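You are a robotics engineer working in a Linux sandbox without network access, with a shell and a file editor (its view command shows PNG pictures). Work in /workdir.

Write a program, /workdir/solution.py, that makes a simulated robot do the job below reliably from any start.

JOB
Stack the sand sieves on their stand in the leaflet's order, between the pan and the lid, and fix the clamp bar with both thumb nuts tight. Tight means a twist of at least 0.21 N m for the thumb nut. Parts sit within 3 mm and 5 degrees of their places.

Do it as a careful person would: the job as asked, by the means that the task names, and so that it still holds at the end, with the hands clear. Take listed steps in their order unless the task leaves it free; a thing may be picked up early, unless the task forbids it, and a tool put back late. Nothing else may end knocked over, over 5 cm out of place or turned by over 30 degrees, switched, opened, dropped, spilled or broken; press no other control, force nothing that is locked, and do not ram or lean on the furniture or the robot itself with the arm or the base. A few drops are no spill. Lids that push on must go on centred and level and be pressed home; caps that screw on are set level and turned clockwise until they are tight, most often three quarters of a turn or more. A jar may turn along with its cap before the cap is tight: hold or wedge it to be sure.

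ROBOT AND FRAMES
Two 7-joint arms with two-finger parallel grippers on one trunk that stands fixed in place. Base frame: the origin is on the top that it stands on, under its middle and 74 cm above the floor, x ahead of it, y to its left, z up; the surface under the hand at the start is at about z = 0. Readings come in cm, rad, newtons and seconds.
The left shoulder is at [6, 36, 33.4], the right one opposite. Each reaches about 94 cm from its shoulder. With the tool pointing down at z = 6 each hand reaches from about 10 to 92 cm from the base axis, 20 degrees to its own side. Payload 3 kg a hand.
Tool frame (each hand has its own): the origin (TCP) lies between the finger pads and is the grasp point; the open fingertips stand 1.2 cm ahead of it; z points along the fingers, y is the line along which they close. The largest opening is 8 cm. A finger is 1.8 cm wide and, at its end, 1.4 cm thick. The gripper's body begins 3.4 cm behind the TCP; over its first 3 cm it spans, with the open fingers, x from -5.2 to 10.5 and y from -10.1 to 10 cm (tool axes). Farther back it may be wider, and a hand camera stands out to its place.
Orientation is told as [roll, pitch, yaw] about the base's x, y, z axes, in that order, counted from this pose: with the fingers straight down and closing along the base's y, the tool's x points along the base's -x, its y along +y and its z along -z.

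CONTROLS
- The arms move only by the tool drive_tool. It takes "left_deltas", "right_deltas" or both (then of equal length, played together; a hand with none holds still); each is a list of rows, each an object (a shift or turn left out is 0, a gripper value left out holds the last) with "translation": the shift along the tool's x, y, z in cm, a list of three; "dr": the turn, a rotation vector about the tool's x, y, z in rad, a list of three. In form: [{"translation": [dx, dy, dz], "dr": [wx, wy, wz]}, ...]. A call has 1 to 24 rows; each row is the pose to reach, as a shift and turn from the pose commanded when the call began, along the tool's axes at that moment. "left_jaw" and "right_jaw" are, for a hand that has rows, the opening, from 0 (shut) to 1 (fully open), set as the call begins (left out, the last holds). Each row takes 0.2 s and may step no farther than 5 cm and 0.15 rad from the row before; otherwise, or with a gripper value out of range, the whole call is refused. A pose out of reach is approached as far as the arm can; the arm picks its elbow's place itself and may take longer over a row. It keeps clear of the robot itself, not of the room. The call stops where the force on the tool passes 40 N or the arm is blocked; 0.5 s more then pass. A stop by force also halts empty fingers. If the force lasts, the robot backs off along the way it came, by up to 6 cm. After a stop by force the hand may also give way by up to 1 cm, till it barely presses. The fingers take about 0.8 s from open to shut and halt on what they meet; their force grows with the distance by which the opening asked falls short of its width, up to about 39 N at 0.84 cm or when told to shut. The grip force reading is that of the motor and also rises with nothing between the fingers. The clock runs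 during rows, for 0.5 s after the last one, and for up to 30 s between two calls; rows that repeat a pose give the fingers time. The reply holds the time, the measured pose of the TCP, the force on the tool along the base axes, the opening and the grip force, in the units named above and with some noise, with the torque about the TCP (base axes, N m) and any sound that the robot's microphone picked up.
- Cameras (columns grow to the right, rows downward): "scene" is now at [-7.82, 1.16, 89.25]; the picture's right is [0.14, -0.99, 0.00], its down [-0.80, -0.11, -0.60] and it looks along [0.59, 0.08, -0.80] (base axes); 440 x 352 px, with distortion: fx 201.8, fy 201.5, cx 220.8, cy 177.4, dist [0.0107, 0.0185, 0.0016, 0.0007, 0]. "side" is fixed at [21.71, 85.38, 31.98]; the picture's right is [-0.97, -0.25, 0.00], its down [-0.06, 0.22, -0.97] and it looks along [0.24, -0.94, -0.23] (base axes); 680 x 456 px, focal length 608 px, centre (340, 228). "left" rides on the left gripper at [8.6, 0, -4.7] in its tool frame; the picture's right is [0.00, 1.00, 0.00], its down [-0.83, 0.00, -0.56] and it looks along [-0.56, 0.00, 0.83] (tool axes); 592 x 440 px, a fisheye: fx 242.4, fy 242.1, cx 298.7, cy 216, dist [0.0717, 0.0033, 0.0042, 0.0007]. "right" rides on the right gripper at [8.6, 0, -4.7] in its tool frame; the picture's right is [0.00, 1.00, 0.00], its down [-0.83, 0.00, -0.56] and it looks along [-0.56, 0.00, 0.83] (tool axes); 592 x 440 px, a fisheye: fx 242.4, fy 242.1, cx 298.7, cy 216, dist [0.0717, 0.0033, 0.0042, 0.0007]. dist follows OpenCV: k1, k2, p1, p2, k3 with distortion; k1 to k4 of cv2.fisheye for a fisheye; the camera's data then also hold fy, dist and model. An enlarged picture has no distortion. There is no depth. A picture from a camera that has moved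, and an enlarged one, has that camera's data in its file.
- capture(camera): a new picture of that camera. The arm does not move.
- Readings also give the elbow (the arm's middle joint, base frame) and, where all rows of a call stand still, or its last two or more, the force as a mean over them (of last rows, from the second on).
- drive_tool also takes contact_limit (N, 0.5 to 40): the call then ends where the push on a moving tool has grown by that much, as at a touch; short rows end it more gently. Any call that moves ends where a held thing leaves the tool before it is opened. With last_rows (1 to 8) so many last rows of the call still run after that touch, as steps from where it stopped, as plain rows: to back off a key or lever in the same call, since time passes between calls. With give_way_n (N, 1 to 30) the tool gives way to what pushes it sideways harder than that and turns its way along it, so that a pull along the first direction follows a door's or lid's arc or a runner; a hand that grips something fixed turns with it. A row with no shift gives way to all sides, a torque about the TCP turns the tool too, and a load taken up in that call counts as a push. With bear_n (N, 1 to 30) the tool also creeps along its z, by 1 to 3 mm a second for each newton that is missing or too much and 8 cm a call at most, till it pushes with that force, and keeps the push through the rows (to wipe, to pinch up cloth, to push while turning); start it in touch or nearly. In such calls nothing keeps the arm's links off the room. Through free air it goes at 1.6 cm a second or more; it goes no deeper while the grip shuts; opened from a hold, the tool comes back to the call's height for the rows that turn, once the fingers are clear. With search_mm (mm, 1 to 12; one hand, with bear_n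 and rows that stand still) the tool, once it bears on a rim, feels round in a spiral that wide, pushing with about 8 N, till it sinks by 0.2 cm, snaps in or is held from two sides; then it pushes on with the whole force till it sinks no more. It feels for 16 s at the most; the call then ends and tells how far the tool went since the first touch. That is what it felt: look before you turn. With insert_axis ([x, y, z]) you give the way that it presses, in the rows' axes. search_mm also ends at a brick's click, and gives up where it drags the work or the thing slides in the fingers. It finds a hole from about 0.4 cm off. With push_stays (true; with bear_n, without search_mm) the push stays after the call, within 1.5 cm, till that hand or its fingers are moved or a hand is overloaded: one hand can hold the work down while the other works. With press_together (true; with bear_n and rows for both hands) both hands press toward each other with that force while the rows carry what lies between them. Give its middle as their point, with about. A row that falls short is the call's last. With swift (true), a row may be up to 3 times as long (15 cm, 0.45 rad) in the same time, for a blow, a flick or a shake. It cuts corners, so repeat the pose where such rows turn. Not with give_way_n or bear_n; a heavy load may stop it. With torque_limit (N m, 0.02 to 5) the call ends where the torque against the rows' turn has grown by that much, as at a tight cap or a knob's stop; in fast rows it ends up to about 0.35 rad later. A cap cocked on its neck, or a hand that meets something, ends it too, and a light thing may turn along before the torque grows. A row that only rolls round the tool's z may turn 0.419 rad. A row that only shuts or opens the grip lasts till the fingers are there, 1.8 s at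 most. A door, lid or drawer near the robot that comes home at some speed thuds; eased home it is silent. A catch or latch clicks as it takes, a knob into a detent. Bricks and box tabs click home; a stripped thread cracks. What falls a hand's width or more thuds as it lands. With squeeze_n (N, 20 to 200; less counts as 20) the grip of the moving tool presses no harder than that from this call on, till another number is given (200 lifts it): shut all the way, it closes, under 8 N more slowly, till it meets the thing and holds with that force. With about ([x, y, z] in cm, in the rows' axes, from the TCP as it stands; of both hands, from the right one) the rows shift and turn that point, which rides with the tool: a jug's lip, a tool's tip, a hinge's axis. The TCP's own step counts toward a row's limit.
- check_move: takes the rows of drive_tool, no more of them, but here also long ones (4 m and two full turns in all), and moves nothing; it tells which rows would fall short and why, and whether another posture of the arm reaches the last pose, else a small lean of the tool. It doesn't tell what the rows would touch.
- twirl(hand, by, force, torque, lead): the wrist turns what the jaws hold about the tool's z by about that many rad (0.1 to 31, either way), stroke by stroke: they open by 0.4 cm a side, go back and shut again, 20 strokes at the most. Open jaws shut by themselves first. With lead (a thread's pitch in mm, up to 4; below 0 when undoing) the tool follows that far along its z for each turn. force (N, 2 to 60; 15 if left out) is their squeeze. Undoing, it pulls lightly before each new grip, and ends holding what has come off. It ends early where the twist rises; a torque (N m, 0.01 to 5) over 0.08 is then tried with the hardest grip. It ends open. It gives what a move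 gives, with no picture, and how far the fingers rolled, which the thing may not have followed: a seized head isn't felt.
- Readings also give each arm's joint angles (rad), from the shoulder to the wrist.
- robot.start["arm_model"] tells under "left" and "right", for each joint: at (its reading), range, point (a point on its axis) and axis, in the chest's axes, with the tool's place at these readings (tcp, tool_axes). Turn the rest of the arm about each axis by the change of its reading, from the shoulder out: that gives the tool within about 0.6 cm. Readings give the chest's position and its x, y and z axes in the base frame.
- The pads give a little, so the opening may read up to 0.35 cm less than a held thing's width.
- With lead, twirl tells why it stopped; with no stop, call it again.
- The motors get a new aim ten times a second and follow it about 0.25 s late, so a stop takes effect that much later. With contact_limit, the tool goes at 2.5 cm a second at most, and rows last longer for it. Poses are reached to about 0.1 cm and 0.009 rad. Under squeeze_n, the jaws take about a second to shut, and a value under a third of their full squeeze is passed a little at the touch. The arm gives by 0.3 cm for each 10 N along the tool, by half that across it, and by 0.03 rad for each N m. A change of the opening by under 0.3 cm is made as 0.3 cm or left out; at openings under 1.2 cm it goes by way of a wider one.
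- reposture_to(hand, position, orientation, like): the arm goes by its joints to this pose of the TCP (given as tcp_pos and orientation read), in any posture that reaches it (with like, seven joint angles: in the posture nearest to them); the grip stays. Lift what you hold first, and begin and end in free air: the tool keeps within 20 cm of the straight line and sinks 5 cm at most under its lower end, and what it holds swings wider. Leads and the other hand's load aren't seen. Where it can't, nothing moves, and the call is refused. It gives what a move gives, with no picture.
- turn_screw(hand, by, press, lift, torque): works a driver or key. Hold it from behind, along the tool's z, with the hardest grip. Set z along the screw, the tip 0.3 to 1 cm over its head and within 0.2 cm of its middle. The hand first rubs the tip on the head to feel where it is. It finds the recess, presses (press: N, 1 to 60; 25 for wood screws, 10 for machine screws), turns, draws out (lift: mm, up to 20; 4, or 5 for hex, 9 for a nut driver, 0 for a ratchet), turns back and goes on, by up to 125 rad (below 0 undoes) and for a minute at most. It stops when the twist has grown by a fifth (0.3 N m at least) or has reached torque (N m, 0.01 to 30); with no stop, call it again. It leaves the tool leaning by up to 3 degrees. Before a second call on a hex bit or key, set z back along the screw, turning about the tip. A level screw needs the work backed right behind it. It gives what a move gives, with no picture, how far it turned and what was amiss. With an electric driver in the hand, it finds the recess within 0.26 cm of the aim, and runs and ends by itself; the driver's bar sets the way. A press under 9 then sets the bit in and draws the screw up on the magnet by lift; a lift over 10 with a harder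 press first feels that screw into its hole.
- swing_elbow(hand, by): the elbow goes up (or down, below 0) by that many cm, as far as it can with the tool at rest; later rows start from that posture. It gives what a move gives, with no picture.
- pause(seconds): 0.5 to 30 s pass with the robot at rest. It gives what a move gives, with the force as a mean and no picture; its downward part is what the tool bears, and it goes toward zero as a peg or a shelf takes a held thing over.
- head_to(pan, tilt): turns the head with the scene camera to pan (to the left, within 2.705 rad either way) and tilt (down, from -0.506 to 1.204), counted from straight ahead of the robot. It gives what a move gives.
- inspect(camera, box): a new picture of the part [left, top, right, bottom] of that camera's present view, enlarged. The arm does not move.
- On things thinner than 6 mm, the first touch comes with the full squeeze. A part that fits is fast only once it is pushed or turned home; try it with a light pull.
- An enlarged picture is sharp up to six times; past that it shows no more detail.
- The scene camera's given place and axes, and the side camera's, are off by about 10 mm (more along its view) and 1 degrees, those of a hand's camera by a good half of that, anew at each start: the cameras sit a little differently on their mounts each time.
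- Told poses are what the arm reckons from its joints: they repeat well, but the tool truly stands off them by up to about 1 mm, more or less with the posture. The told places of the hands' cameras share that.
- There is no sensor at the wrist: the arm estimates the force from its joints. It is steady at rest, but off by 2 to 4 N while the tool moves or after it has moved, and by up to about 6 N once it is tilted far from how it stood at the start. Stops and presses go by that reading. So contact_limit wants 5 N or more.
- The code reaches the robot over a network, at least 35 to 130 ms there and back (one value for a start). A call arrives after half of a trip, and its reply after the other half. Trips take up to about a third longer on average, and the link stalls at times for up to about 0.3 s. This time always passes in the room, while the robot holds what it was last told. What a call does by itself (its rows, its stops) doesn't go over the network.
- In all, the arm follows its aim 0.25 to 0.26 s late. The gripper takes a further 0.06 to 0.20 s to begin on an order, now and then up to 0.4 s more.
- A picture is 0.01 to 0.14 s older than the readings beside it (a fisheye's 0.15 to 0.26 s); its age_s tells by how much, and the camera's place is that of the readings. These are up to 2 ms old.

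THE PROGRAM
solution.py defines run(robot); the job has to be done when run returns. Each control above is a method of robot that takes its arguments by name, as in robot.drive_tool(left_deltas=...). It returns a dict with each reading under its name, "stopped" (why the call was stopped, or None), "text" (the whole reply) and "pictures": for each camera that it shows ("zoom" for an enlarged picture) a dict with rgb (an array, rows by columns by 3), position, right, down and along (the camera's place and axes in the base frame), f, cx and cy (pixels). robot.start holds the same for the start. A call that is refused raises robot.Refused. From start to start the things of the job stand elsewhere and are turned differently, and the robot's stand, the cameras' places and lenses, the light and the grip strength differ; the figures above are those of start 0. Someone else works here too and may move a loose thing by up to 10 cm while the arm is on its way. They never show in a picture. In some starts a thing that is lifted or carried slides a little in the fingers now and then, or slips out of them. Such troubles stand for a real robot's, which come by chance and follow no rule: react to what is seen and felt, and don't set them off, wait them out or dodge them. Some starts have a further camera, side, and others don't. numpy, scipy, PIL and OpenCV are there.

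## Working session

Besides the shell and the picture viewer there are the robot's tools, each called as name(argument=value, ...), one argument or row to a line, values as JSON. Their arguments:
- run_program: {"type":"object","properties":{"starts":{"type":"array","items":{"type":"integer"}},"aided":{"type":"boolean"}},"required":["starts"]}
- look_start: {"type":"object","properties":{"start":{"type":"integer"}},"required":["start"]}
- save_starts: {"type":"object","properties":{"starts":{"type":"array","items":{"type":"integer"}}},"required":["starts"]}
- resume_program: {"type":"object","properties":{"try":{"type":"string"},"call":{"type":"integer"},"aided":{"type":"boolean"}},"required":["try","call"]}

Start 0 reads:
time: 0.0
left_tcp_pos: [60.44, 33.04, 33.9]
left_orientation: [0.002, 0.0, -0.001]
left_force: [0.0, 0.0, 0.0]
left_ft_torque: [0.0, 0.0, 0.0]
left_opening: 8.0
left_grip_force: 0.0
left_joint angles: [0.066, -0.01, -0.012, 2.065, -0.002, 1.087, 0.054]
left_elbow: [13.89, 35.62, 65.08]
right_tcp_pos: [51.79, -19.43, 33.83]
right_orientation: [0.0, 0.0, 0.0]
right_force: [0.0, 0.0, 0.0]
right_ft_torque: [0.0, 0.0, 0.0]
right_opening: 8.0
right_grip_force: 0.0
right_joint angles: [0.251, -0.185, 0.091, 2.262, 0.019, 1.063, 0.332]
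right_elbow: [7.98, -34.71, 65.99]
chest position: [0.02, 0.0, 33.4]
chest axes: [[1.0, 0.0, 0.0], [0.0, 1.0, 0.0], [0.0, 0.0, 1.0]]
head pan, tilt: [0.141, 0.932]
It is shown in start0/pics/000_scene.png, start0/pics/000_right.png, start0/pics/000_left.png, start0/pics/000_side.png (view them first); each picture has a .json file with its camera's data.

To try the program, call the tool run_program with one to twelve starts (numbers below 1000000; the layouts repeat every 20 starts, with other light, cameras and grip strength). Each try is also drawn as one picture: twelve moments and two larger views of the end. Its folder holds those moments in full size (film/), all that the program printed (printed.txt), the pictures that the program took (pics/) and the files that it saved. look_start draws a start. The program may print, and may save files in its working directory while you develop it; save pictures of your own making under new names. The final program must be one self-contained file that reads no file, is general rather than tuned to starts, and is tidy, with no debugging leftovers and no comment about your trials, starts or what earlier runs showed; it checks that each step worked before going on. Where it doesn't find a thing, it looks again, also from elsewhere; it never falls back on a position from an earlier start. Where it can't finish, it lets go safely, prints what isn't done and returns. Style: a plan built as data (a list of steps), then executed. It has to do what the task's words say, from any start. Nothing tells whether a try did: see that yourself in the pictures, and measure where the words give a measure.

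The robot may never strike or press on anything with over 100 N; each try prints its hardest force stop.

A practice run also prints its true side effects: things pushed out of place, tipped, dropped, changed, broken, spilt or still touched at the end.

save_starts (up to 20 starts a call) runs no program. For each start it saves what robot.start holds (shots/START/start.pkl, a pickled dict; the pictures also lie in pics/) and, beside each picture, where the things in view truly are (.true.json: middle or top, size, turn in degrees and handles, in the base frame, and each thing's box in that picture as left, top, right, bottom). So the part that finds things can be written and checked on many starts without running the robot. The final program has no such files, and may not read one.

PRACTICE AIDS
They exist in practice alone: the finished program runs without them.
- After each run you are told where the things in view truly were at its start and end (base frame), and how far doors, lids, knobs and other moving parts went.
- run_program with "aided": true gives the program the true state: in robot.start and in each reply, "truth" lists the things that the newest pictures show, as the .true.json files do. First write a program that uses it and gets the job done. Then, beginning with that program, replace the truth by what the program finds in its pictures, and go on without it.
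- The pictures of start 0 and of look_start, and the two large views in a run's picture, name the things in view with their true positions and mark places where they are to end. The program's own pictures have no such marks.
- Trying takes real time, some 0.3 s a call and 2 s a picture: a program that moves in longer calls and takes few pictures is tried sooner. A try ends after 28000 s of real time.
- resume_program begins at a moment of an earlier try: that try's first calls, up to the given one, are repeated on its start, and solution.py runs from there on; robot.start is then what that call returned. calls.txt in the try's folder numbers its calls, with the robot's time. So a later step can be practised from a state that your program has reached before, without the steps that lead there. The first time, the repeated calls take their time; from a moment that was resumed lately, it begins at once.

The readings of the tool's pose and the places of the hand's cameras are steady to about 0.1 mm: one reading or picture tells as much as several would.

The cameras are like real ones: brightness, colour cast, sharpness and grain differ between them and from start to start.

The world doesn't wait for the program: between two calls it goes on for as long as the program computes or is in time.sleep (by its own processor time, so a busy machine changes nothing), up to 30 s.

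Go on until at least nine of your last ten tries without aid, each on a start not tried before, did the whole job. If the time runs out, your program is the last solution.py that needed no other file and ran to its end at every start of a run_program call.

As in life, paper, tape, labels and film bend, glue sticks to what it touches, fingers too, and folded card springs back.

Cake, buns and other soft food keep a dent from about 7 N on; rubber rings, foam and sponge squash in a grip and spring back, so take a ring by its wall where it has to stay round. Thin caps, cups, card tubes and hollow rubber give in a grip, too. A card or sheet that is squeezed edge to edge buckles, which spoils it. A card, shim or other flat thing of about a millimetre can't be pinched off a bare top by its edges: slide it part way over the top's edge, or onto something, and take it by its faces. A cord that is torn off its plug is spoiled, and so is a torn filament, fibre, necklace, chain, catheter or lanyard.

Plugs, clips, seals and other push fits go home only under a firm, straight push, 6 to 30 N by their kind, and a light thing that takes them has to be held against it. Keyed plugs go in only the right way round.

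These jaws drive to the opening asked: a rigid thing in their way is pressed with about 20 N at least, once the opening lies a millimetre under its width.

```bash
cd /workdir; ls -laR . | head -50; cat start0/pics/*.json; nproc; free -g; python3 -c "import cv2, numpy, scipy; print(cv2.__version__, numpy.__version__, scipy.__version__)"; python3 --version
```

```text
.:
total 16
drwxr-xr-x  4 agent agent 4096 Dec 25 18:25 .
drwxr-xr-x 22 root  root  4096 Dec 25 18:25 ..
drwxr-xr-x  2 agent agent 4096 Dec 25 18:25 pics
drwxr-xr-x  3 agent agent 4096 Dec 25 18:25 start0

./pics:
total 8
drwxr-xr-x 2 agent agent 4096 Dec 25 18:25 .
drwxr-xr-x 4 agent agent 4096 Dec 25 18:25 ..

./start0:
total 12
drwxr-xr-x 3 agent agent 4096 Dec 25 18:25 .
drwxr-xr-x 4 agent agent 4096 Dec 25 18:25 ..
drwxr-xr-x 2 agent agent 4096 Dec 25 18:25 pics

./start0/pics:
total 1392
drwxr-xr-x 2 agent agent   4096 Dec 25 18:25 .
drwxr-xr-x 3 agent agent   4096 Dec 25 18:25 ..
-rw-r--r-- 1 agent agent    268 Jan  1  1970 000_left.json
-rw-r--r-- 1 agent agent 376090 Jan  1  1970 000_left.png
-rw-r--r-- 1 agent agent    265 Jan  1  1970 000_right.json
-rw-r--r-- 1 agent agent 334703 Jan  1  1970 000_right.png
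-rw-r--r-- 1 agent agent    271 Jan  1  1970 000_scene.json
-rw-r--r-- 1 agent agent 256949 Jan  1  1970 000_scene.png
-rw-r--r-- 1 agent agent    194 Jan  1  1970 000_side.json
-rw-r--r-- 1 agent agent 428953 Jan  1  1970 000_side.png
{"position": [51.87, 33.06, 38.61], "right": [0.0014, 1.0, 0.0009], "down": [0.8266, -0.0017, 0.5627], "along": [0.5627, -0.0001, -0.8266], "f": 242.4, "cx": 298.7, "cy": 216.0, "fy": 242.1, "dist": [0.0717, 0.0033, 0.0042, 0.0007], "model": "fisheye", "age_s": 0.186}{"position": [43.19, -19.41, 38.55], "right": [-0.0006, 1.0, 0.0], "down": [0.8273, 0.0005, 0.5619], "along": [0.5619, 0.0004, -0.8273], "f": 242.4, "cx": 298.7, "cy": 216.0, "fy": 242.1, "dist": [0.0717, 0.0033, 0.0042, 0.0007], "model": "fisheye", "age_s": 0.184}{"position": [-7.82, 1.16, 89.25], "right": [0.1401, -0.9901, 0.0], "down": [-0.7953, -0.1125, -0.5957], "along": [0.5898, 0.0834, -0.8032], "f": 201.8, "cx": 220.8, "cy": 177.4, "fy": 201.5, "dist": [0.0107, 0.0185, 0.0016, 0.0007, 0], "model": "radial", "age_s": 0.047}{"position": [21.71, 85.38, 31.98], "right": [-0.9692, -0.2464, 0.0], "down": [-0.0569, 0.2237, -0.973], "along": [0.2397, -0.943, -0.2308], "f": 608.4, "cx": 340.0, "cy": 228.0, "age_s": 0.072}2
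               total        used        free      shared  buff/cache   available
Mem:               3           0           3           0           0           3
Swap:              0           0           0
4.12.0 2.3.5 1.16.1
Python 3.13.15
```

View /workdir/start0/pics/000_scene.png

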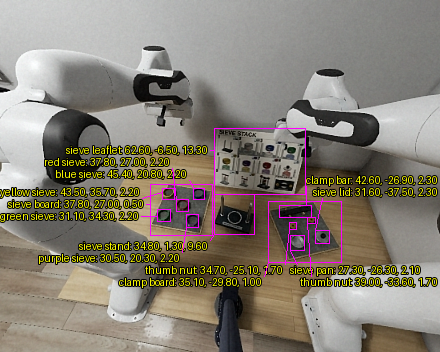

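View /workdir/start0/pics/000_right.png

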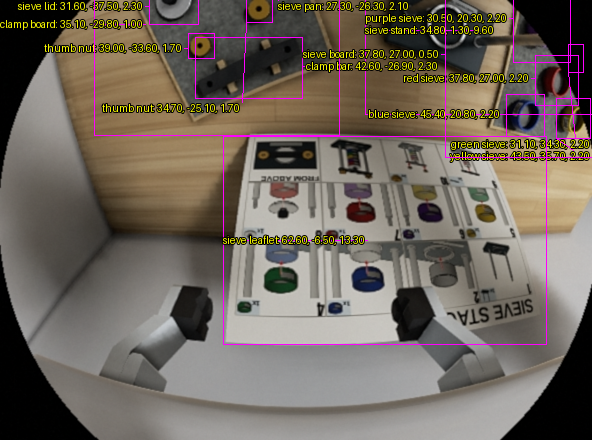

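View /workdir/start0/pics/000_left.png

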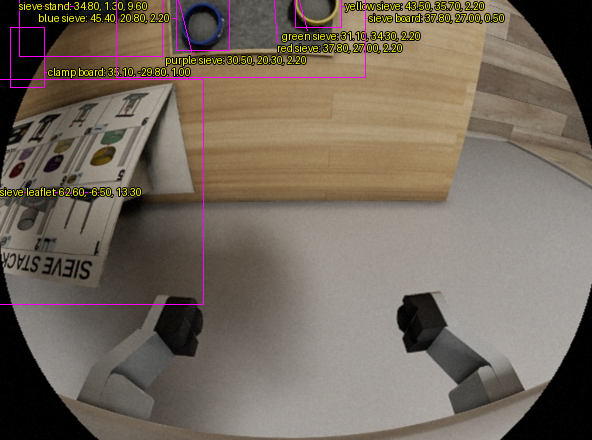

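View /workdir/start0/pics/000_side.png

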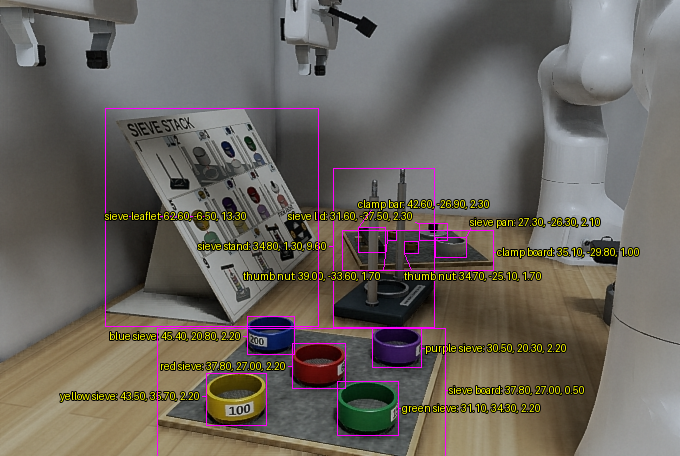

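save_starts(
  starts=[0,1,2,3,4,5,6,7,8,9,10,11,12,13,14,15,16,17,18,19],
)

```text
shots/0: start.pkl, pics/000_scene.true.json, pics/000_right.true.json, pics/000_left.true.json, pics/000_side.true.json
shots/1: start.pkl, pics/000_scene.true.json, pics/000_right.true.json, pics/000_left.true.json, pics/000_side.true.json
shots/2: start.pkl, pics/000_scene.true.json, pics/000_right.true.json, pics/000_left.true.json, pics/000_side.true.json
shots/3: start.pkl, pics/000_scene.true.json, pics/000_right.true.json, pics/000_left.true.json, pics/000_side.true.json
shots/4: start.pkl, pics/000_scene.true.json, pics/000_right.true.json, pics/000_left.true.json, pics/000_side.true.json
shots/5: start.pkl, pics/000_scene.true.json, pics/000_right.true.json, pics/000_left.true.json, pics/000_side.true.json
shots/6: start.pkl, pics/000_scene.true.json, pics/000_right.true.json, pics/000_left.true.json, pics/000_side.true.json
shots/7: start.pkl, pics/000_scene.true.json, pics/000_right.true.json, pics/000_left.true.json, pics/000_side.true.json
shots/8: start.pkl, pics/000_scene.true.json, pics/000_right.true.json, pics/000_left.true.json, pics/000_side.true.json
shots/9: start.pkl, pics/000_scene.true.json, pics/000_right.true.json, pics/000_left.true.json, pics/000_side.true.json
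shots/10: start.pkl, pics/000_scene.true.json, pics/000_right.true.json, pics/000_left.true.json, pics/000_side.true.json
shots/11: start.pkl, pics/000_scene.true.json, pics/000_right.true.json, pics/000_left.true.json, pics/000_side.true.json
shots/12: start.pkl, pics/000_scene.true.json, pics/000_right.true.json, pics/000_left.true.json, pics/000_side.true.json
shots/13: start.pkl, pics/000_scene.true.json, pics/000_right.true.json, pics/000_left.true.json, pics/000_side.true.json
shots/14: start.pkl, pics/000_scene.true.json, pics/000_right.true.json, pics/000_left.true.json, pics/000_side.true.json
shots/15: start.pkl, pics/000_scene.true.json, pics/000_right.true.json, pics/000_left.true.json, pics/000_side.true.json
shots/16: start.pkl, pics/000_scene.true.json, pics/000_right.true.json, pics/000_left.true.json, pics/000_side.true.json
shots/17: start.pkl, pics/000_scene.true.json, pics/000_right.true.json, pics/000_left.true.json, pics/000_side.true.json
shots/18: start.pkl, pics/000_scene.true.json, pics/000_right.true.json, pics/000_left.true.json, pics/000_side.true.json
shots/19: start.pkl, pics/000_scene.true.json, pics/000_right.true.json, pics/000_left.true.json, pics/000_side.true.json
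```

look_start(
  start=1,
)

```text
time: 0.0
left_tcp_pos: [56.05, 9.75, 35.74]
left_orientation: [0.0, 0.0, 0.002]
left_force: [0.0, 0.0, 0.0]
left_ft_torque: [0.0, 0.0, 0.0]
left_opening: 8.01
left_grip_force: 0.0
left_joint angles: [0.382, 0.035, 0.103, 1.96, -0.003, 1.147, 0.487]
left_elbow: [14.28, 31.82, 64.69]
right_tcp_pos: [53.29, -33.3, 29.07]
right_orientation: [-0.001, 0.0, 0.002]
right_force: [0.0, 0.0, 0.0]
right_ft_torque: [0.0, 0.0, 0.0]
right_opening: 8.01
right_grip_force: 0.1
right_joint angles: [-0.016, -0.171, 0.072, 2.379, 0.014, 0.934, 0.045]
right_elbow: [8.72, -35.5, 65.9]
chest position: [-0.0, 0.0, 33.4]
chest axes: [[1.0, 0.0004, 0.0], [-0.0004, 1.0, 0.0], [0.0, 0.0, 1.0]]
head pan, tilt: [-0.295, 1.154]
pictures: runs/002_start1/pics/000_scene.png, runs/002_start1/pics/000_right.png, runs/002_start1/pics/000_left.png, runs/002_start1/pics/000_side.png
```

```bash
cd /workdir; ls shots/0 shots/0/pics; python3 -c "
import json
print(json.dumps(json.load(open('shots/0/pics/000_scene.true.json')),indent=None))
import pickle
s=pickle.load(open('shots/0/start.pkl','rb'))
for k,v in s.items():
    if k=='pictures':
        for c,p in v.items(): print(c,{a:(b.shape if a=='rgb' else b) for a,b in p.items()})
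    else: print(k,v)
"
```

```text
shots/0:
pics
start.pkl

shots/0/pics:
000_left.json
000_left.png
000_left.true.json
000_right.json
000_right.png
000_right.true.json
000_scene.json
000_scene.png
000_scene.true.json
000_side.json
000_side.png
000_side.true.json
{"time_s": 0.0, "things": [{"name": "sieve stand", "centre": [34.8, 1.3, 9.6], "size": [16.5, 10.0, 19.2], "yaw": -100.0, "tilt": 0, "foot_top_z": [0.0, 19.2], "box": [214, 194, 254, 234]}, {"name": "sieve pan", "centre": [27.3, -26.3, 2.1], "size": [5.5, 5.5, 2.4], "yaw": -69.0, "tilt": 0, "foot_top_z": [0.9, 3.3], "box": [290, 235, 304, 250]}, {"name": "blue sieve", "centre": [45.4, 20.8, 2.2], "size": [5.5, 5.5, 2.6], "yaw": -17.0, "tilt": 0, "foot_top_z": [0.9, 3.6], "box": [193, 188, 204, 199]}, {"name": "green sieve", "centre": [31.1, 34.3, 2.2], "size": [5.5, 5.5, 2.6], "yaw": -92.0, "tilt": 0, "foot_top_z": [0.9, 3.6], "box": [157, 209, 170, 221]}, {"name": "yellow sieve", "centre": [43.5, 35.7, 2.2], "size": [5.5, 5.5, 2.6], "yaw": -150.0, "tilt": 0, "foot_top_z": [0.9, 3.6], "box": [162, 188, 174, 199]}, {"name": "purple sieve", "centre": [30.5, 20.3, 2.2], "size": [5.5, 5.5, 2.6], "yaw": -92.0, "tilt": 0, "foot_top_z": [0.9, 3.6], "box": [186, 214, 198, 227]}, {"name": "red sieve", "centre": [37.8, 27.0, 2.2], "size": [5.5, 5.5, 2.6], "yaw": -92.0, "tilt": 0, "foot_top_z": [0.9, 3.6], "box": [176, 199, 188, 211]}, {"name": "sieve lid", "centre": [31.6, -37.5, 2.3], "size": [5.5, 5.5, 2.8], "yaw": -69.0, "tilt": 0, "foot_top_z": [0.9, 3.7], "box": [315, 230, 329, 243]}, {"name": "clamp bar", "centre": [42.6, -26.9, 2.3], "size": [15.2, 2.4, 1.3], "yaw": -69.0, "tilt": 0, "foot_top_z": [1.6, 2.9], "box": [279, 205, 311, 217]}, {"name": "thumb nut", "centre": [34.7, -25.1, 1.7], "size": [2.9, 2.9, 1.6],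 "yaw": -69.0, "tilt": 0, "foot_top_z": [0.9, 2.5], "box": [289, 222, 296, 229]}, {"name": "thumb nut", "centre": [39.0, -33.6, 1.7], "size": [2.9, 2.9, 1.6], "yaw": -152.0, "tilt": 0, "foot_top_z": [0.9, 2.5], "box": [307, 217, 315, 223]}, {"name": "sieve leaflet", "centre": [62.6, -6.5, 13.3], "size": [42.0, 19.3, 26.5], "yaw": -90.0, "tilt": 0, "foot_top_z": [0.0, 26.5], "box": [214, 128, 305, 194]}, {"name": "clamp board", "centre": [35.1, -29.8, 1.0], "size": [24.0, 24.0, 1.9], "yaw": -69.0, "tilt": 0, "foot_top_z": [0.0, 1.9], "box": [268, 201, 341, 262]}, {"name": "sieve board", "centre": [37.8, 27.0, 0.5], "size": [24.0, 24.0, 0.9], "yaw": -92.0, "tilt": 0, "foot_top_z": [0.0, 0.9], "box": [150, 184, 212, 235]}]}
stopped None
text time: 0.0
left_tcp_pos: [60.44, 33.04, 33.9]
left_orientation: [0.002, 0.0, -0.001]
left_force: [0.0, 0.0, 0.0]
left_ft_torque: [0.0, 0.0, 0.0]
left_opening: 8.0
left_grip_force: 0.0
left_joint angles: [0.066, -0.01, -0.012, 2.065, -0.002, 1.087, 0.054]
left_elbow: [13.89, 35.62, 65.08]
right_tcp_pos: [51.79, -19.43, 33.83]
right_orientation: [0.0, 0.0, 0.0]
right_force: [0.0, 0.0, 0.0]
right_ft_torque: [0.0, 0.0, 0.0]
right_opening: 8.0
right_grip_force: 0.0
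right_joint angles: [0.251, -0.185, 0.091, 2.262, 0.019, 1.063, 0.332]
right_elbow: [7.98, -34.71, 65.99]
chest position: [0.02, 0.0, 33.4]
chest axes: [[1.0, 0.0, 0.0], [0.0, 1.0, 0.0], [0.0, 0.0, 1.0]]
head pan, tilt: [0.141, 0.932]
time 0.0
left_tcp_pos [60.44, 33.04, 33.9]
left_orientation [0.002, 0.0, -0.001]
left_force [0.0, 0.0, 0.0]
left_ft_torque [0.0, 0.0, 0.0]
left_opening 8.0
left_grip_force 0.0
left_joint angles [0.066, -0.01, -0.012, 2.065, -0.002, 1.087, 0.054]
left_elbow [13.89, 35.62, 65.08]
right_tcp_pos [51.79, -19.43, 33.83]
right_orientation [0.0, 0.0, 0.0]
right_force [0.0, 0.0, 0.0]
right_ft_torque [0.0, 0.0, 0.0]
right_opening 8.0
right_grip_force 0.0
right_joint angles [0.251, -0.185, 0.091, 2.262, 0.019, 1.063, 0.332]
right_elbow [7.98, -34.71, 65.99]
chest position [0.02, 0.0, 33.4]
chest axes [[1.0, 0.0, 0.0], [0.0, 1.0, 0.0], [0.0, 0.0, 1.0]]
head pan, tilt [0.141, 0.932]
scene {'position': array([-7.82,  1.16, 89.25]), 'right': array([ 0.1401, -0.9901,  0.    ]), 'down': array([-0.7953, -0.1125, -0.5957]), 'along': array([ 0.5898,  0.0834, -0.8032]), 'f': 201.8, 'cx': 220.8, 'cy': 177.4, 'fy': 201.5, 'dist': array([0.0107, 0.0185, 0.0016, 0.0007, 0.    ]), 'model': 'radial', 'age_s': 0.047, 'rgb': (352, 440, 3)}
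right {'position': array([ 43.19, -19.41,  38.55]), 'right': array([-6.e-04,  1.e+00,  0.e+00]), 'down': array([8.273e-01, 5.000e-04, 5.619e-01]), 'along': array([ 5.619e-01,  4.000e-04, -8.273e-01]), 'f': 242.4, 'cx': 298.7, 'cy': 216.0, 'fy': 242.1, 'dist': array([0.0717, 0.0033, 0.0042, 0.0007]), 'model': 'fisheye', 'age_s': 0.184, 'rgb': (440, 592, 3)}
left {'position': array([51.87, 33.06, 38.61]), 'right': array([1.4e-03, 1.0e+00, 9.0e-04]), 'down': array([ 0.8266, -0.0017,  0.5627]), 'along': array([ 5.627e-01, -1.000e-04, -8.266e-01]), 'f': 242.4, 'cx': 298.7, 'cy': 216.0, 'fy': 242.1, 'dist': array([0.0717, 0.0033, 0.0042, 0.0007]), 'model': 'fisheye', 'age_s': 0.186, 'rgb': (440, 592, 3)}
side {'position': array([21.71, 85.38, 31.98]), 'right': array([-0.9692, -0.2464,  0.    ]), 'down': array([-0.0569,  0.2237, -0.973 ]), 'along': array([ 0.2397, -0.943 , -0.2308]), 'f': 608.4, 'cx': 340.0, 'cy': 228.0, 'age_s': 0.072, 'rgb': (456, 680, 3)}
arm_model {'left': {'at': [0.06615, -0.01134, -0.01134, 2.06472, -0.00157, 1.08751, 0.05376], 'range': [[-2.86234, 2.86234], [-1.72788, 1.72788], [-2.86234, 2.86234], [0.10472, 3.03687], [-2.86234, 2.86234], [-0.57596, 3.12414], [-3.64774, 2.07694]], 'point': [[6.0, 36.0, 0.0], [6.0, 36.0, 0.0], [5.64, 36.02, 31.6], [13.88, 35.57, 31.69], [51.67, 33.5, 21.18], [51.67, 33.5, 21.18], [60.46, 33.03, 10.48]], 'axis': [[0.0, 0.0, -1.0], [0.0661, 0.9978, 0.0], [0.0113, -0.0007, -0.9999], [0.0547, 0.9985, -0.0001], [-0.8844, 0.0485, 0.4642], [0.0554, 0.9985, 0.0012], [-0.0006, -0.0012, 1.0]], 'slides': [False, False, False, False, False, False, False], 'tcp': [60.46, 33.04, 0.48], 'tool_axes': [[-1.0, 0.0016, -0.0006], [0.0016, 1.0, 0.0012], [0.0006, 0.0012, -1.0]]}, 'right': {'at': [0.25168, -0.18466, 0.09111, 2.26264, 0.0199, 1.06343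, 0.33126], 'range': [[-2.86234, 2.86234], [-1.72788, 1.72788], [-2.86234, 2.86234], [0.10472, 3.03687], [-2.86234, 2.86234], [-0.57596, 3.12414], [-3.64774, 2.07694]], 'point': [[6.0, -36.0, 0.0], [6.0, -36.0, 0.0], [0.38, -37.45, 31.07], [8.01, -34.71, 32.57], [43.48, -22.31, 21.11], [43.48, -22.31, 21.11], [51.79, -19.44, 10.41]], 'axis': [[0.0, 0.0, 1.0], [-0.249, 0.9685, 0.0], [-0.1779, -0.0457, 0.983], [-0.3347, 0.9422, -0.0167], [0.8261, 0.2848, -0.4862], [-0.3256, 0.9455, 0.0006], [-0.0006, 0.0004, -1.0]], 'slides': [False, False, False, False, False, False, False], 'tcp': [51.79, -19.44, 0.41], 'tool_axes': [[-1.0, -0.0004, 0.0006], [-0.0004, 1.0, 0.0004], [-0.0006, 0.0004, -1.0]]}}
```

View /workdir/runs/002_start1/pics/000_scene.png

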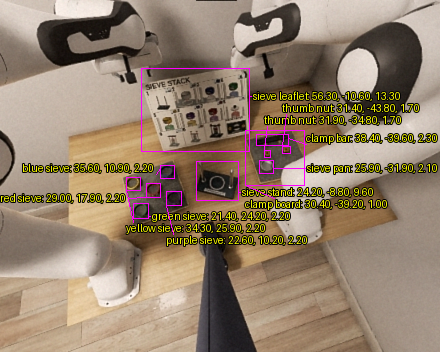

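View /workdir/runs/002_start1/pics/000_side.png

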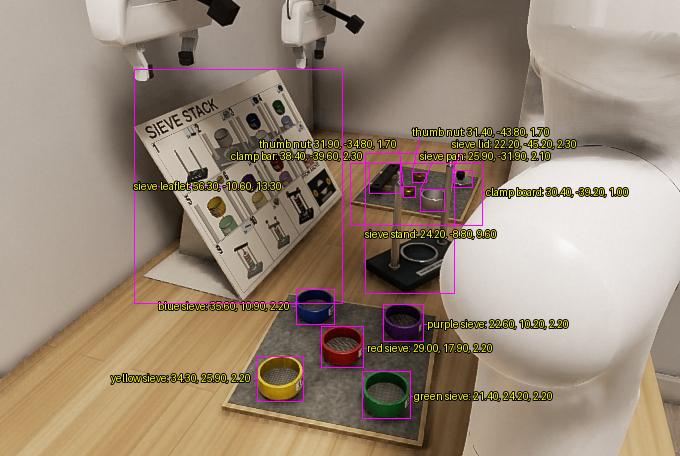

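```bash
cd /workdir; mkdir -p dev view; cat > dev/tab.py <<'E'
import json,pickle,glob,numpy as np
from PIL import Image
for s in range(20):
    T={}
    for f in glob.glob(f'shots/{s}/pics/*.true.json'):
        for t in json.load(open(f))['things']:
            T[(t['name'],tuple(t['centre']))]=t
    st=pickle.load(open(f'shots/{s}/start.pkl','rb'))
    print('==',s,list(st['pictures']),st['left_tcp_pos'],st['right_tcp_pos'],st['head pan, tilt'],st['chest position'])
    print('  '+'; '.join(f"{k[0].replace('sieve ','').replace(' sieve','')} {t['centre'][0]},{t['centre'][1]} y{t['yaw']:.0f}" + (f" {t['size']}" if k[0] in('sieve stand','clamp bar','sieve leaflet') else '') for k,t in sorted(T.items())))
ims=[Image.open(f'shots/{s}/pics/000_scene.png') for s in range(20)]
W=Image.new('RGB',(440*4,352*5))
for i,im in enumerate(ims): W.paste(im,(440*(i%4),352*(i//4)))
W.save('view/scenes.png')
E
python3 dev/tab.py
```

```text
== 0 ['scene', 'right', 'left', 'side'] [60.44, 33.04, 33.9] [51.79, -19.43, 33.83] [0.141, 0.932] [0.02, 0.0, 33.4]
  blue 45.4,20.8 y-17; clamp bar 42.6,-26.9 y-69 [15.2, 2.4, 1.3]; clamp board 35.1,-29.8 y-69; green 31.1,34.3 y-92; purple 30.5,20.3 y-92; red 37.8,27.0 y-92; board 37.8,27.0 y-92; leaflet 62.6,-6.5 y-90 [42.0, 19.3, 26.5]; lid 31.6,-37.5 y-69; pan 27.3,-26.3 y-69; stand 34.8,1.3 y-100 [16.5, 10.0, 19.2]; thumb nut 34.7,-25.1 y-69; thumb nut 39.0,-33.6 y-152; yellow 43.5,35.7 y-150
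== 1 ['scene', 'right', 'left', 'side'] [56.05, 9.75, 35.74] [53.29, -33.3, 29.07] [-0.295, 1.154] [-0.0, 0.0, 33.4]
  blue 35.6,10.9 y-85; clamp bar 38.4,-39.6 y-93 [15.2, 2.4, 1.3]; clamp board 30.4,-39.2 y-93; green 21.4,24.2 y-85; purple 22.6,10.2 y-85; red 29.0,17.9 y-85; leaflet 56.3,-10.6 y-93 [42.0, 19.3, 26.5]; lid 22.2,-45.2 y163; pan 25.9,-31.9 y169; stand 24.2,-8.8 y-121 [16.5, 10.0, 19.2]; thumb nut 31.4,-43.8 y-93; thumb nut 31.9,-34.8 y-93; yellow 34.3,25.9 y-85
== 2 ['scene', 'right', 'left', 'side'] [46.88, 30.78, 28.74] [62.56, -13.77, 26.37] [0.003, 1.082] [0.0, -0.02, 33.4]
  blue 38.4,21.8 y-97; clamp bar 41.9,-32.6 y-107 [15.2, 2.4, 1.3]; clamp board 34.3,-30.3 y-107; green 27.1,37.7 y-97; purple 25.5,23.8 y-97; red 33.3,30.0 y-97; board 33.3,30.0 y-97; leaflet 61.7,-1.4 y-89 [42.0, 19.3, 26.5]; lid 25.5,-35.3 y133; pan 30.2,-22.8 y-107; stand 37.5,0.6 y-81 [16.5, 10.0, 19.2]; thumb nut 34.2,-35.0 y-107; thumb nut 37.3,-24.8 y153; yellow 40.1,36.7 y-97
== 3 ['scene', 'right', 'left', 'side'] [56.13, 30.49, 28.11] [59.83, -10.98, 28.91] [0.066, 1.082] [0.0, 0.0, 33.41]
  blue 41.0,23.3 y-99; clamp bar 44.2,-22.6 y-91 [15.2, 2.4, 1.3]; clamp board 36.2,-22.5 y-91; green 30.4,39.6 y-99; purple 28.3,25.8 y-99; red 36.3,31.6 y-99; board 36.3,31.6 y-99; leaflet 62.3,1.5 y-88 [42.0, 19.3, 26.5]; lid 30.1,-28.4 y-91; pan 28.6,-16.3 y134; stand 34.0,2.2 y-92 [16.5, 10.0, 19.2]; thumb nut 35.6,-28.6 y-3; thumb nut 37.5,-18.0 y-91; yellow 43.3,38.1 y-99
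== 4 ['scene', 'right', 'left', 'side'] [66.17, 15.44, 33.22] [48.57, -22.82, 27.2] [-0.166, 1.115] [0.0, -0.0, 33.4]
  blue 39.2,15.5 y166; clamp bar 42.4,-38.8 y-115 [15.2, 2.4, 1.3]; clamp board 35.1,-35.4 y-115; green 24.8,27.8 y-78; purple 27.6,14.1 y-78; red 33.1,22.4 y-78; leaflet 62.6,-3.1 y-90 [42.0, 19.3, 26.5]; lid 25.5,-39.0 y115; pan 31.0,-26.7 y85; stand 35.6,-6.8 y-89 [16.5, 10.0, 19.2]; thumb nut 34.4,-40.0 y-115; thumb nut 38.2,-31.9 y-115; yellow 37.4,31.0 y-78
== 5 ['scene', 'right', 'left', 'side'] [53.34, 17.07, 27.98] [57.14, -29.45, 35.39] [-0.133, 1.103] [-0.01, 0.02, 33.39]
  blue 41.2,14.6 y45; clamp bar 44.9,-33.7 y-85 [15.2, 2.4, 1.3]; clamp board 37.0,-34.4 y-85; green 27.3,29.9 y41; purple 31.8,14.8 y13; red 35.7,22.7 y-80; board 35.7,22.7 y-80; leaflet 63.1,-5.0 y-90 [42.0, 19.3, 26.5]; lid 30.4,-41.2 y-10; pan 30.5,-29.0 y-85; stand 31.1,-5.0 y-78 [16.5, 10.0, 19.2]; thumb nut 37.9,-29.8 y-85; thumb nut 39.8,-40.5 y-156; yellow 39.9,33.1 y19
== 6 ['scene', 'right', 'left', 'side'] [57.23, 23.34, 34.84] [50.75, -17.11, 29.38] [-0.065, 1.072] [0.0, -0.0, 33.42]
  blue 42.6,20.5 y-80; clamp bar 43.5,-27.8 y-77 [15.2, 2.4, 1.3]; clamp board 35.8,-29.6 y-77; green 27.3,32.5 y-80; purple 29.8,18.7 y-80; red 35.4,26.8 y-80; board 35.4,26.8 y-80; leaflet 62.4,12.3 y-91 [42.0, 19.3, 26.5]; lid 31.3,-36.9 y-77; pan 28.5,-25.2 y-77; stand 36.6,1.0 y-63 [16.5, 10.0, 19.2]; thumb nut 36.0,-24.9 y-77; thumb nut 38.1,-33.7 y-77; yellow 38.8,34.5 y95
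== 7 ['scene', 'right', 'left', 'side'] [48.32, 42.87, 26.43] [53.5, -1.88, 31.23] [0.162, 1.119] [0.0, -0.01, 33.4]
  blue 38.4,29.9 y-99; clamp bar 42.6,-20.5 y-103 [15.2, 2.4, 1.3]; clamp board 36.7,-18.7 y-97; green 27.8,46.2 y-99; purple 25.7,32.3 y-99; red 33.6,38.2 y-99; board 33.6,38.2 y-99; leaflet 63.0,9.5 y-90 [42.0, 19.3, 26.5]; lid 30.0,-23.9 y-97; pan 31.4,-12.0 y-97; stand 27.0,10.2 y-76 [16.5, 10.0, 19.2]; thumb nut 37.4,-23.3 y-97; thumb nut 38.5,-14.3 y-97; yellow 40.7,44.7 y-99
== 8 ['scene', 'right', 'left', 'side'] [56.41, 35.47, 29.43] [51.43, -8.9, 31.83] [0.007, 1.103] [-0.02, -0.0, 33.38]
  blue 38.2,24.2 y-163; clamp bar 37.7,-21.7 y-67 [15.2, 2.4, 1.3]; clamp board 30.3,-24.8 y-67; green 25.3,37.8 y-98; purple 23.4,23.9 y-98; red 31.3,29.9 y-98; board 31.3,29.9 y-98; leaflet 58.1,5.1 y-90 [42.0, 19.3, 26.5]; lid 27.0,-32.7 y-67; pan 22.4,-21.6 y-67; stand 30.1,4.2 y39 [16.5, 10.0, 19.2]; thumb nut 29.7,-20.2 y-67; thumb nut 33.2,-28.5 y-67; yellow 38.3,36.5 y-98
== 9 ['scene', 'right', 'left', 'side'] [66.1, 21.88, 25.94] [53.44, -30.38, 32.11] [-0.178, 1.059] [0.01, -0.0, 33.4]
  blue 41.6,11.1 y-91; clamp bar 43.8,-35.3 y89 [15.2, 2.4, 1.3]; clamp board 34.5,-38.5 y-64; green 30.5,26.7 y88; purple 28.7,11.9 y-91; red 35.8,18.7 y-91; board 35.8,18.7 y-91; leaflet 62.1,-17.2 y-91 [42.0, 19.3, 26.5]; lid 31.8,-46.5 y-64; pan 26.5,-35.7 y-64; stand 37.8,-9.7 y-87 [16.5, 10.0, 19.2]; thumb nut 33.7,-33.8 y-64; thumb nut 36.8,-40.6 y158; yellow 42.0,28.0 y107
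== 10 ['scene', 'right', 'left', 'side'] [48.46, 32.9, 31.7] [50.61, -13.98, 36.42] [-0.031, 1.148] [0.02, 0.01, 33.41]
  blue 36.3,21.0 y-96; clamp bar 39.6,-24.7 y-82 [15.2, 2.4, 1.3]; clamp board 31.7,-25.8 y-82; green 25.0,36.8 y-96; purple 23.4,22.9 y-96; red 31.2,29.1 y-96; board 31.2,29.1 y-96; leaflet 57.5,-2.3 y-90 [42.0, 19.3, 26.5]; lid 26.6,-32.6 y-82; pan 24.9,-20.7 y-82; stand 24.7,1.2 y120 [16.5, 10.0, 19.2]; thumb nut 33.6,-20.7 y-108; thumb nut 33.7,-30.1 y-82; yellow 37.9,35.9 y-96
== 11 ['scene', 'right', 'left', 'side'] [52.67, 22.72, 29.01] [58.09, -21.04, 29.59] [0.03, 1.07] [0.0, -0.01, 33.41]
  blue 43.1,20.6 y-86; clamp bar 43.4,-25.0 y-81 [15.2, 2.4, 1.3]; clamp board 35.5,-26.2 y-81; green 28.2,32.6 y-31; purple 30.1,20.1 y-86; red 36.5,27.6 y-86; board 36.5,27.6 y-86; leaflet 62.7,-0.6 y-91 [42.0, 19.3, 26.5]; lid 29.8,-34.0 y9; pan 28.7,-21.1 y-81; stand 32.7,-1.0 y-101 [16.5, 10.0, 19.2]; thumb nut 36.1,-21.5 y-81; thumb nut 37.5,-30.4 y-81; yellow 43.7,34.1 y9
== 12 ['scene', 'right', 'left', 'side'] [58.76, 32.68, 28.51] [64.28, -20.98, 35.82] [0.04, 1.087] [-0.01, -0.0, 33.39]
  blue 43.0,19.3 y-94; clamp bar 43.9,-29.6 y-92 [15.2, 2.4, 1.3]; green 31.2,34.8 y-94; purple 30.1,20.8 y-94; red 37.6,27.3 y-94; board 37.6,27.3 y-94; leaflet 63.0,-0.5 y-90 [42.0, 19.3, 26.5]; lid 29.7,-35.0 y-92; pan 30.2,-23.0 y-92; stand 33.7,1.8 y-91 [16.5, 10.0, 19.2]; thumb nut 37.1,-33.8 y-92; thumb nut 37.4,-24.8 y-92; yellow 46.0,32.2 y-77
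== 13 ['scene', 'right', 'left', 'side'] [49.24, 17.45, 29.7] [51.21, -24.94, 27.28] [-0.188, 1.143] [-0.0, -0.0, 33.4]
  blue 35.7,15.7 y-99; clamp bar 38.6,-29.1 y103 [15.2, 2.4, 1.3]; clamp board 29.0,-30.1 y-93; green 25.2,32.1 y-99; purple 22.9,18.3 y-99; red 31.0,24.1 y-99; board 31.0,24.1 y-99; leaflet 56.5,-9.6 y-91 [42.0, 19.3, 26.5]; lid 22.7,-35.8 y-93; pan 25.0,-23.8 y-6; stand 25.0,-7.3 y-91 [16.5, 10.0, 19.2]; thumb nut 30.1,-34.7 y-93; thumb nut 31.4,-25.1 y-39; yellow 38.1,30.6 y-99
== 14 ['scene', 'right', 'left', 'side'] [51.24, 38.26, 29.57] [57.61, -16.51, 34.38] [0.089, 1.058] [0.0, 0.01, 33.39]
  blue 43.7,26.1 y-95; clamp bar 43.2,-26.4 y-101 [15.2, 2.4, 1.3]; clamp board 35.4,-24.8 y-101; green 32.2,41.8 y-95; purple 30.8,27.9 y-95; red 38.5,34.2 y-95; board 38.5,34.2 y-95; leaflet 63.0,4.5 y-90 [42.0, 19.3, 26.5]; lid 28.3,-29.5 y-101; pan 30.6,-17.8 y-101; stand 37.4,2.7 y-74 [16.5, 10.0, 19.2]; thumb nut 35.7,-29.5 y-101; thumb nut 37.2,-22.1 y-85; yellow 45.1,41.1 y-95
== 15 ['scene', 'right', 'left', 'side'] [56.38, 25.8, 34.59] [58.75, -28.43, 34.0] [-0.087, 1.082] [0.01, 0.0, 33.41]
  blue 42.1,15.8 y-98; clamp bar 42.8,-29.8 y-99 [15.2, 2.4, 1.3]; clamp board 34.9,-28.5 y-99; green 31.1,31.9 y-98; purple 29.3,18.1 y-98; red 37.1,24.1 y-98; board 37.1,24.1 y-98; leaflet 61.9,2.6 y-90 [42.0, 19.3, 26.5]; lid 26.7,-33.4 y-109; pan 30.0,-21.6 y-99; stand 32.8,-2.6 y-97 [16.5, 10.0, 19.2]; thumb nut 35.5,-33.1 y-99; thumb nut 37.0,-24.2 y-99; yellow 44.1,30.7 y-98
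== 16 ['scene', 'right', 'left', 'side'] [51.82, 21.83, 35.75] [50.38, -20.28, 32.82] [-0.168, 1.091] [0.02, -0.02, 33.41]
  blue 43.5,16.8 y-81; clamp bar 46.0,-33.7 y-96 [15.2, 2.4, 1.3]; clamp board 38.0,-33.0 y-96; green 28.3,29.1 y-81; purple 30.6,15.3 y-81; red 36.4,23.3 y-81; board 36.4,23.3 y-81; leaflet 63.0,-5.5 y-90 [42.0, 19.3, 26.5]; lid 31.5,-38.4 y-96; pan 32.6,-26.4 y-96; stand 35.5,-6.5 y-81 [16.5, 10.0, 19.2]; thumb nut 38.9,-37.6 y-96; thumb nut 41.8,-27.0 y-46; yellow 41.1,31.7 y-81
== 17 ['scene', 'right', 'left', 'side'] [64.84, 25.55, 36.1] [59.04, -24.74, 34.84] [-0.168, 1.103] [0.01, 0.01, 33.41]
  blue 40.2,12.1 y-14; clamp bar 41.1,-33.5 y-98 [15.2, 2.4, 1.3]; clamp board 33.2,-32.3 y-98; green 31.6,27.9 y-35; purple 26.4,13.8 y-100; red 34.5,19.5 y-100; leaflet 61.5,-3.9 y-94 [42.0, 19.3, 26.5]; lid 26.4,-37.4 y-98; pan 28.1,-25.5 y-98; stand 29.5,-6.9 y-102 [16.5, 10.0, 19.2]; thumb nut 33.8,-29.9 y177; thumb nut 34.7,-35.1 y-119; yellow 40.7,28.2 y-64
== 18 ['scene', 'right', 'left', 'side'] [55.16, 29.13, 26.07] [58.58, -19.8, 28.7] [0.023, 1.087] [-0.01, -0.01, 33.41]
  blue 45.1,20.6 y-87; clamp bar 41.8,-32.8 y-105 [15.2, 2.4, 1.3]; clamp board 34.0,-30.8 y-105; green 31.3,34.3 y-87; purple 30.3,19.9 y2; red 38.7,27.8 y-87; board 38.7,27.8 y-87; leaflet 63.1,-0.3 y-90 [42.0, 19.3, 26.5]; lid 26.7,-35.1 y-105; pan 29.7,-23.5 y-105; stand 35.5,-0.3 y-81 [16.5, 10.0, 19.2]; thumb nut 34.1,-35.5 y-105; thumb nut 36.4,-26.8 y-105; yellow 42.9,35.7 y168
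== 19 ['scene', 'right', 'left', 'side'] [46.77, 32.29, 30.34] [60.93, -11.64, 29.7] [0.019, 1.087] [0.01, -0.0, 33.41]
  blue 38.7,22.5 y-96; clamp bar 38.1,-24.7 y-99 [15.2, 2.4, 1.3]; clamp board 30.2,-23.5 y-99; green 27.2,38.2 y-96; purple 25.8,24.2 y-96; red 33.5,30.5 y-96; board 33.5,30.5 y-96; leaflet 58.1,3.4 y-91 [42.0, 19.3, 26.5]; lid 22.3,-27.2 y-38; pan 25.9,-15.8 y-152; stand 27.4,6.8 y-98 [16.5, 10.0, 19.2]; thumb nut 30.8,-28.1 y-99; thumb nut 32.2,-19.2 y-99; yellow 41.4,39.5 y62
```

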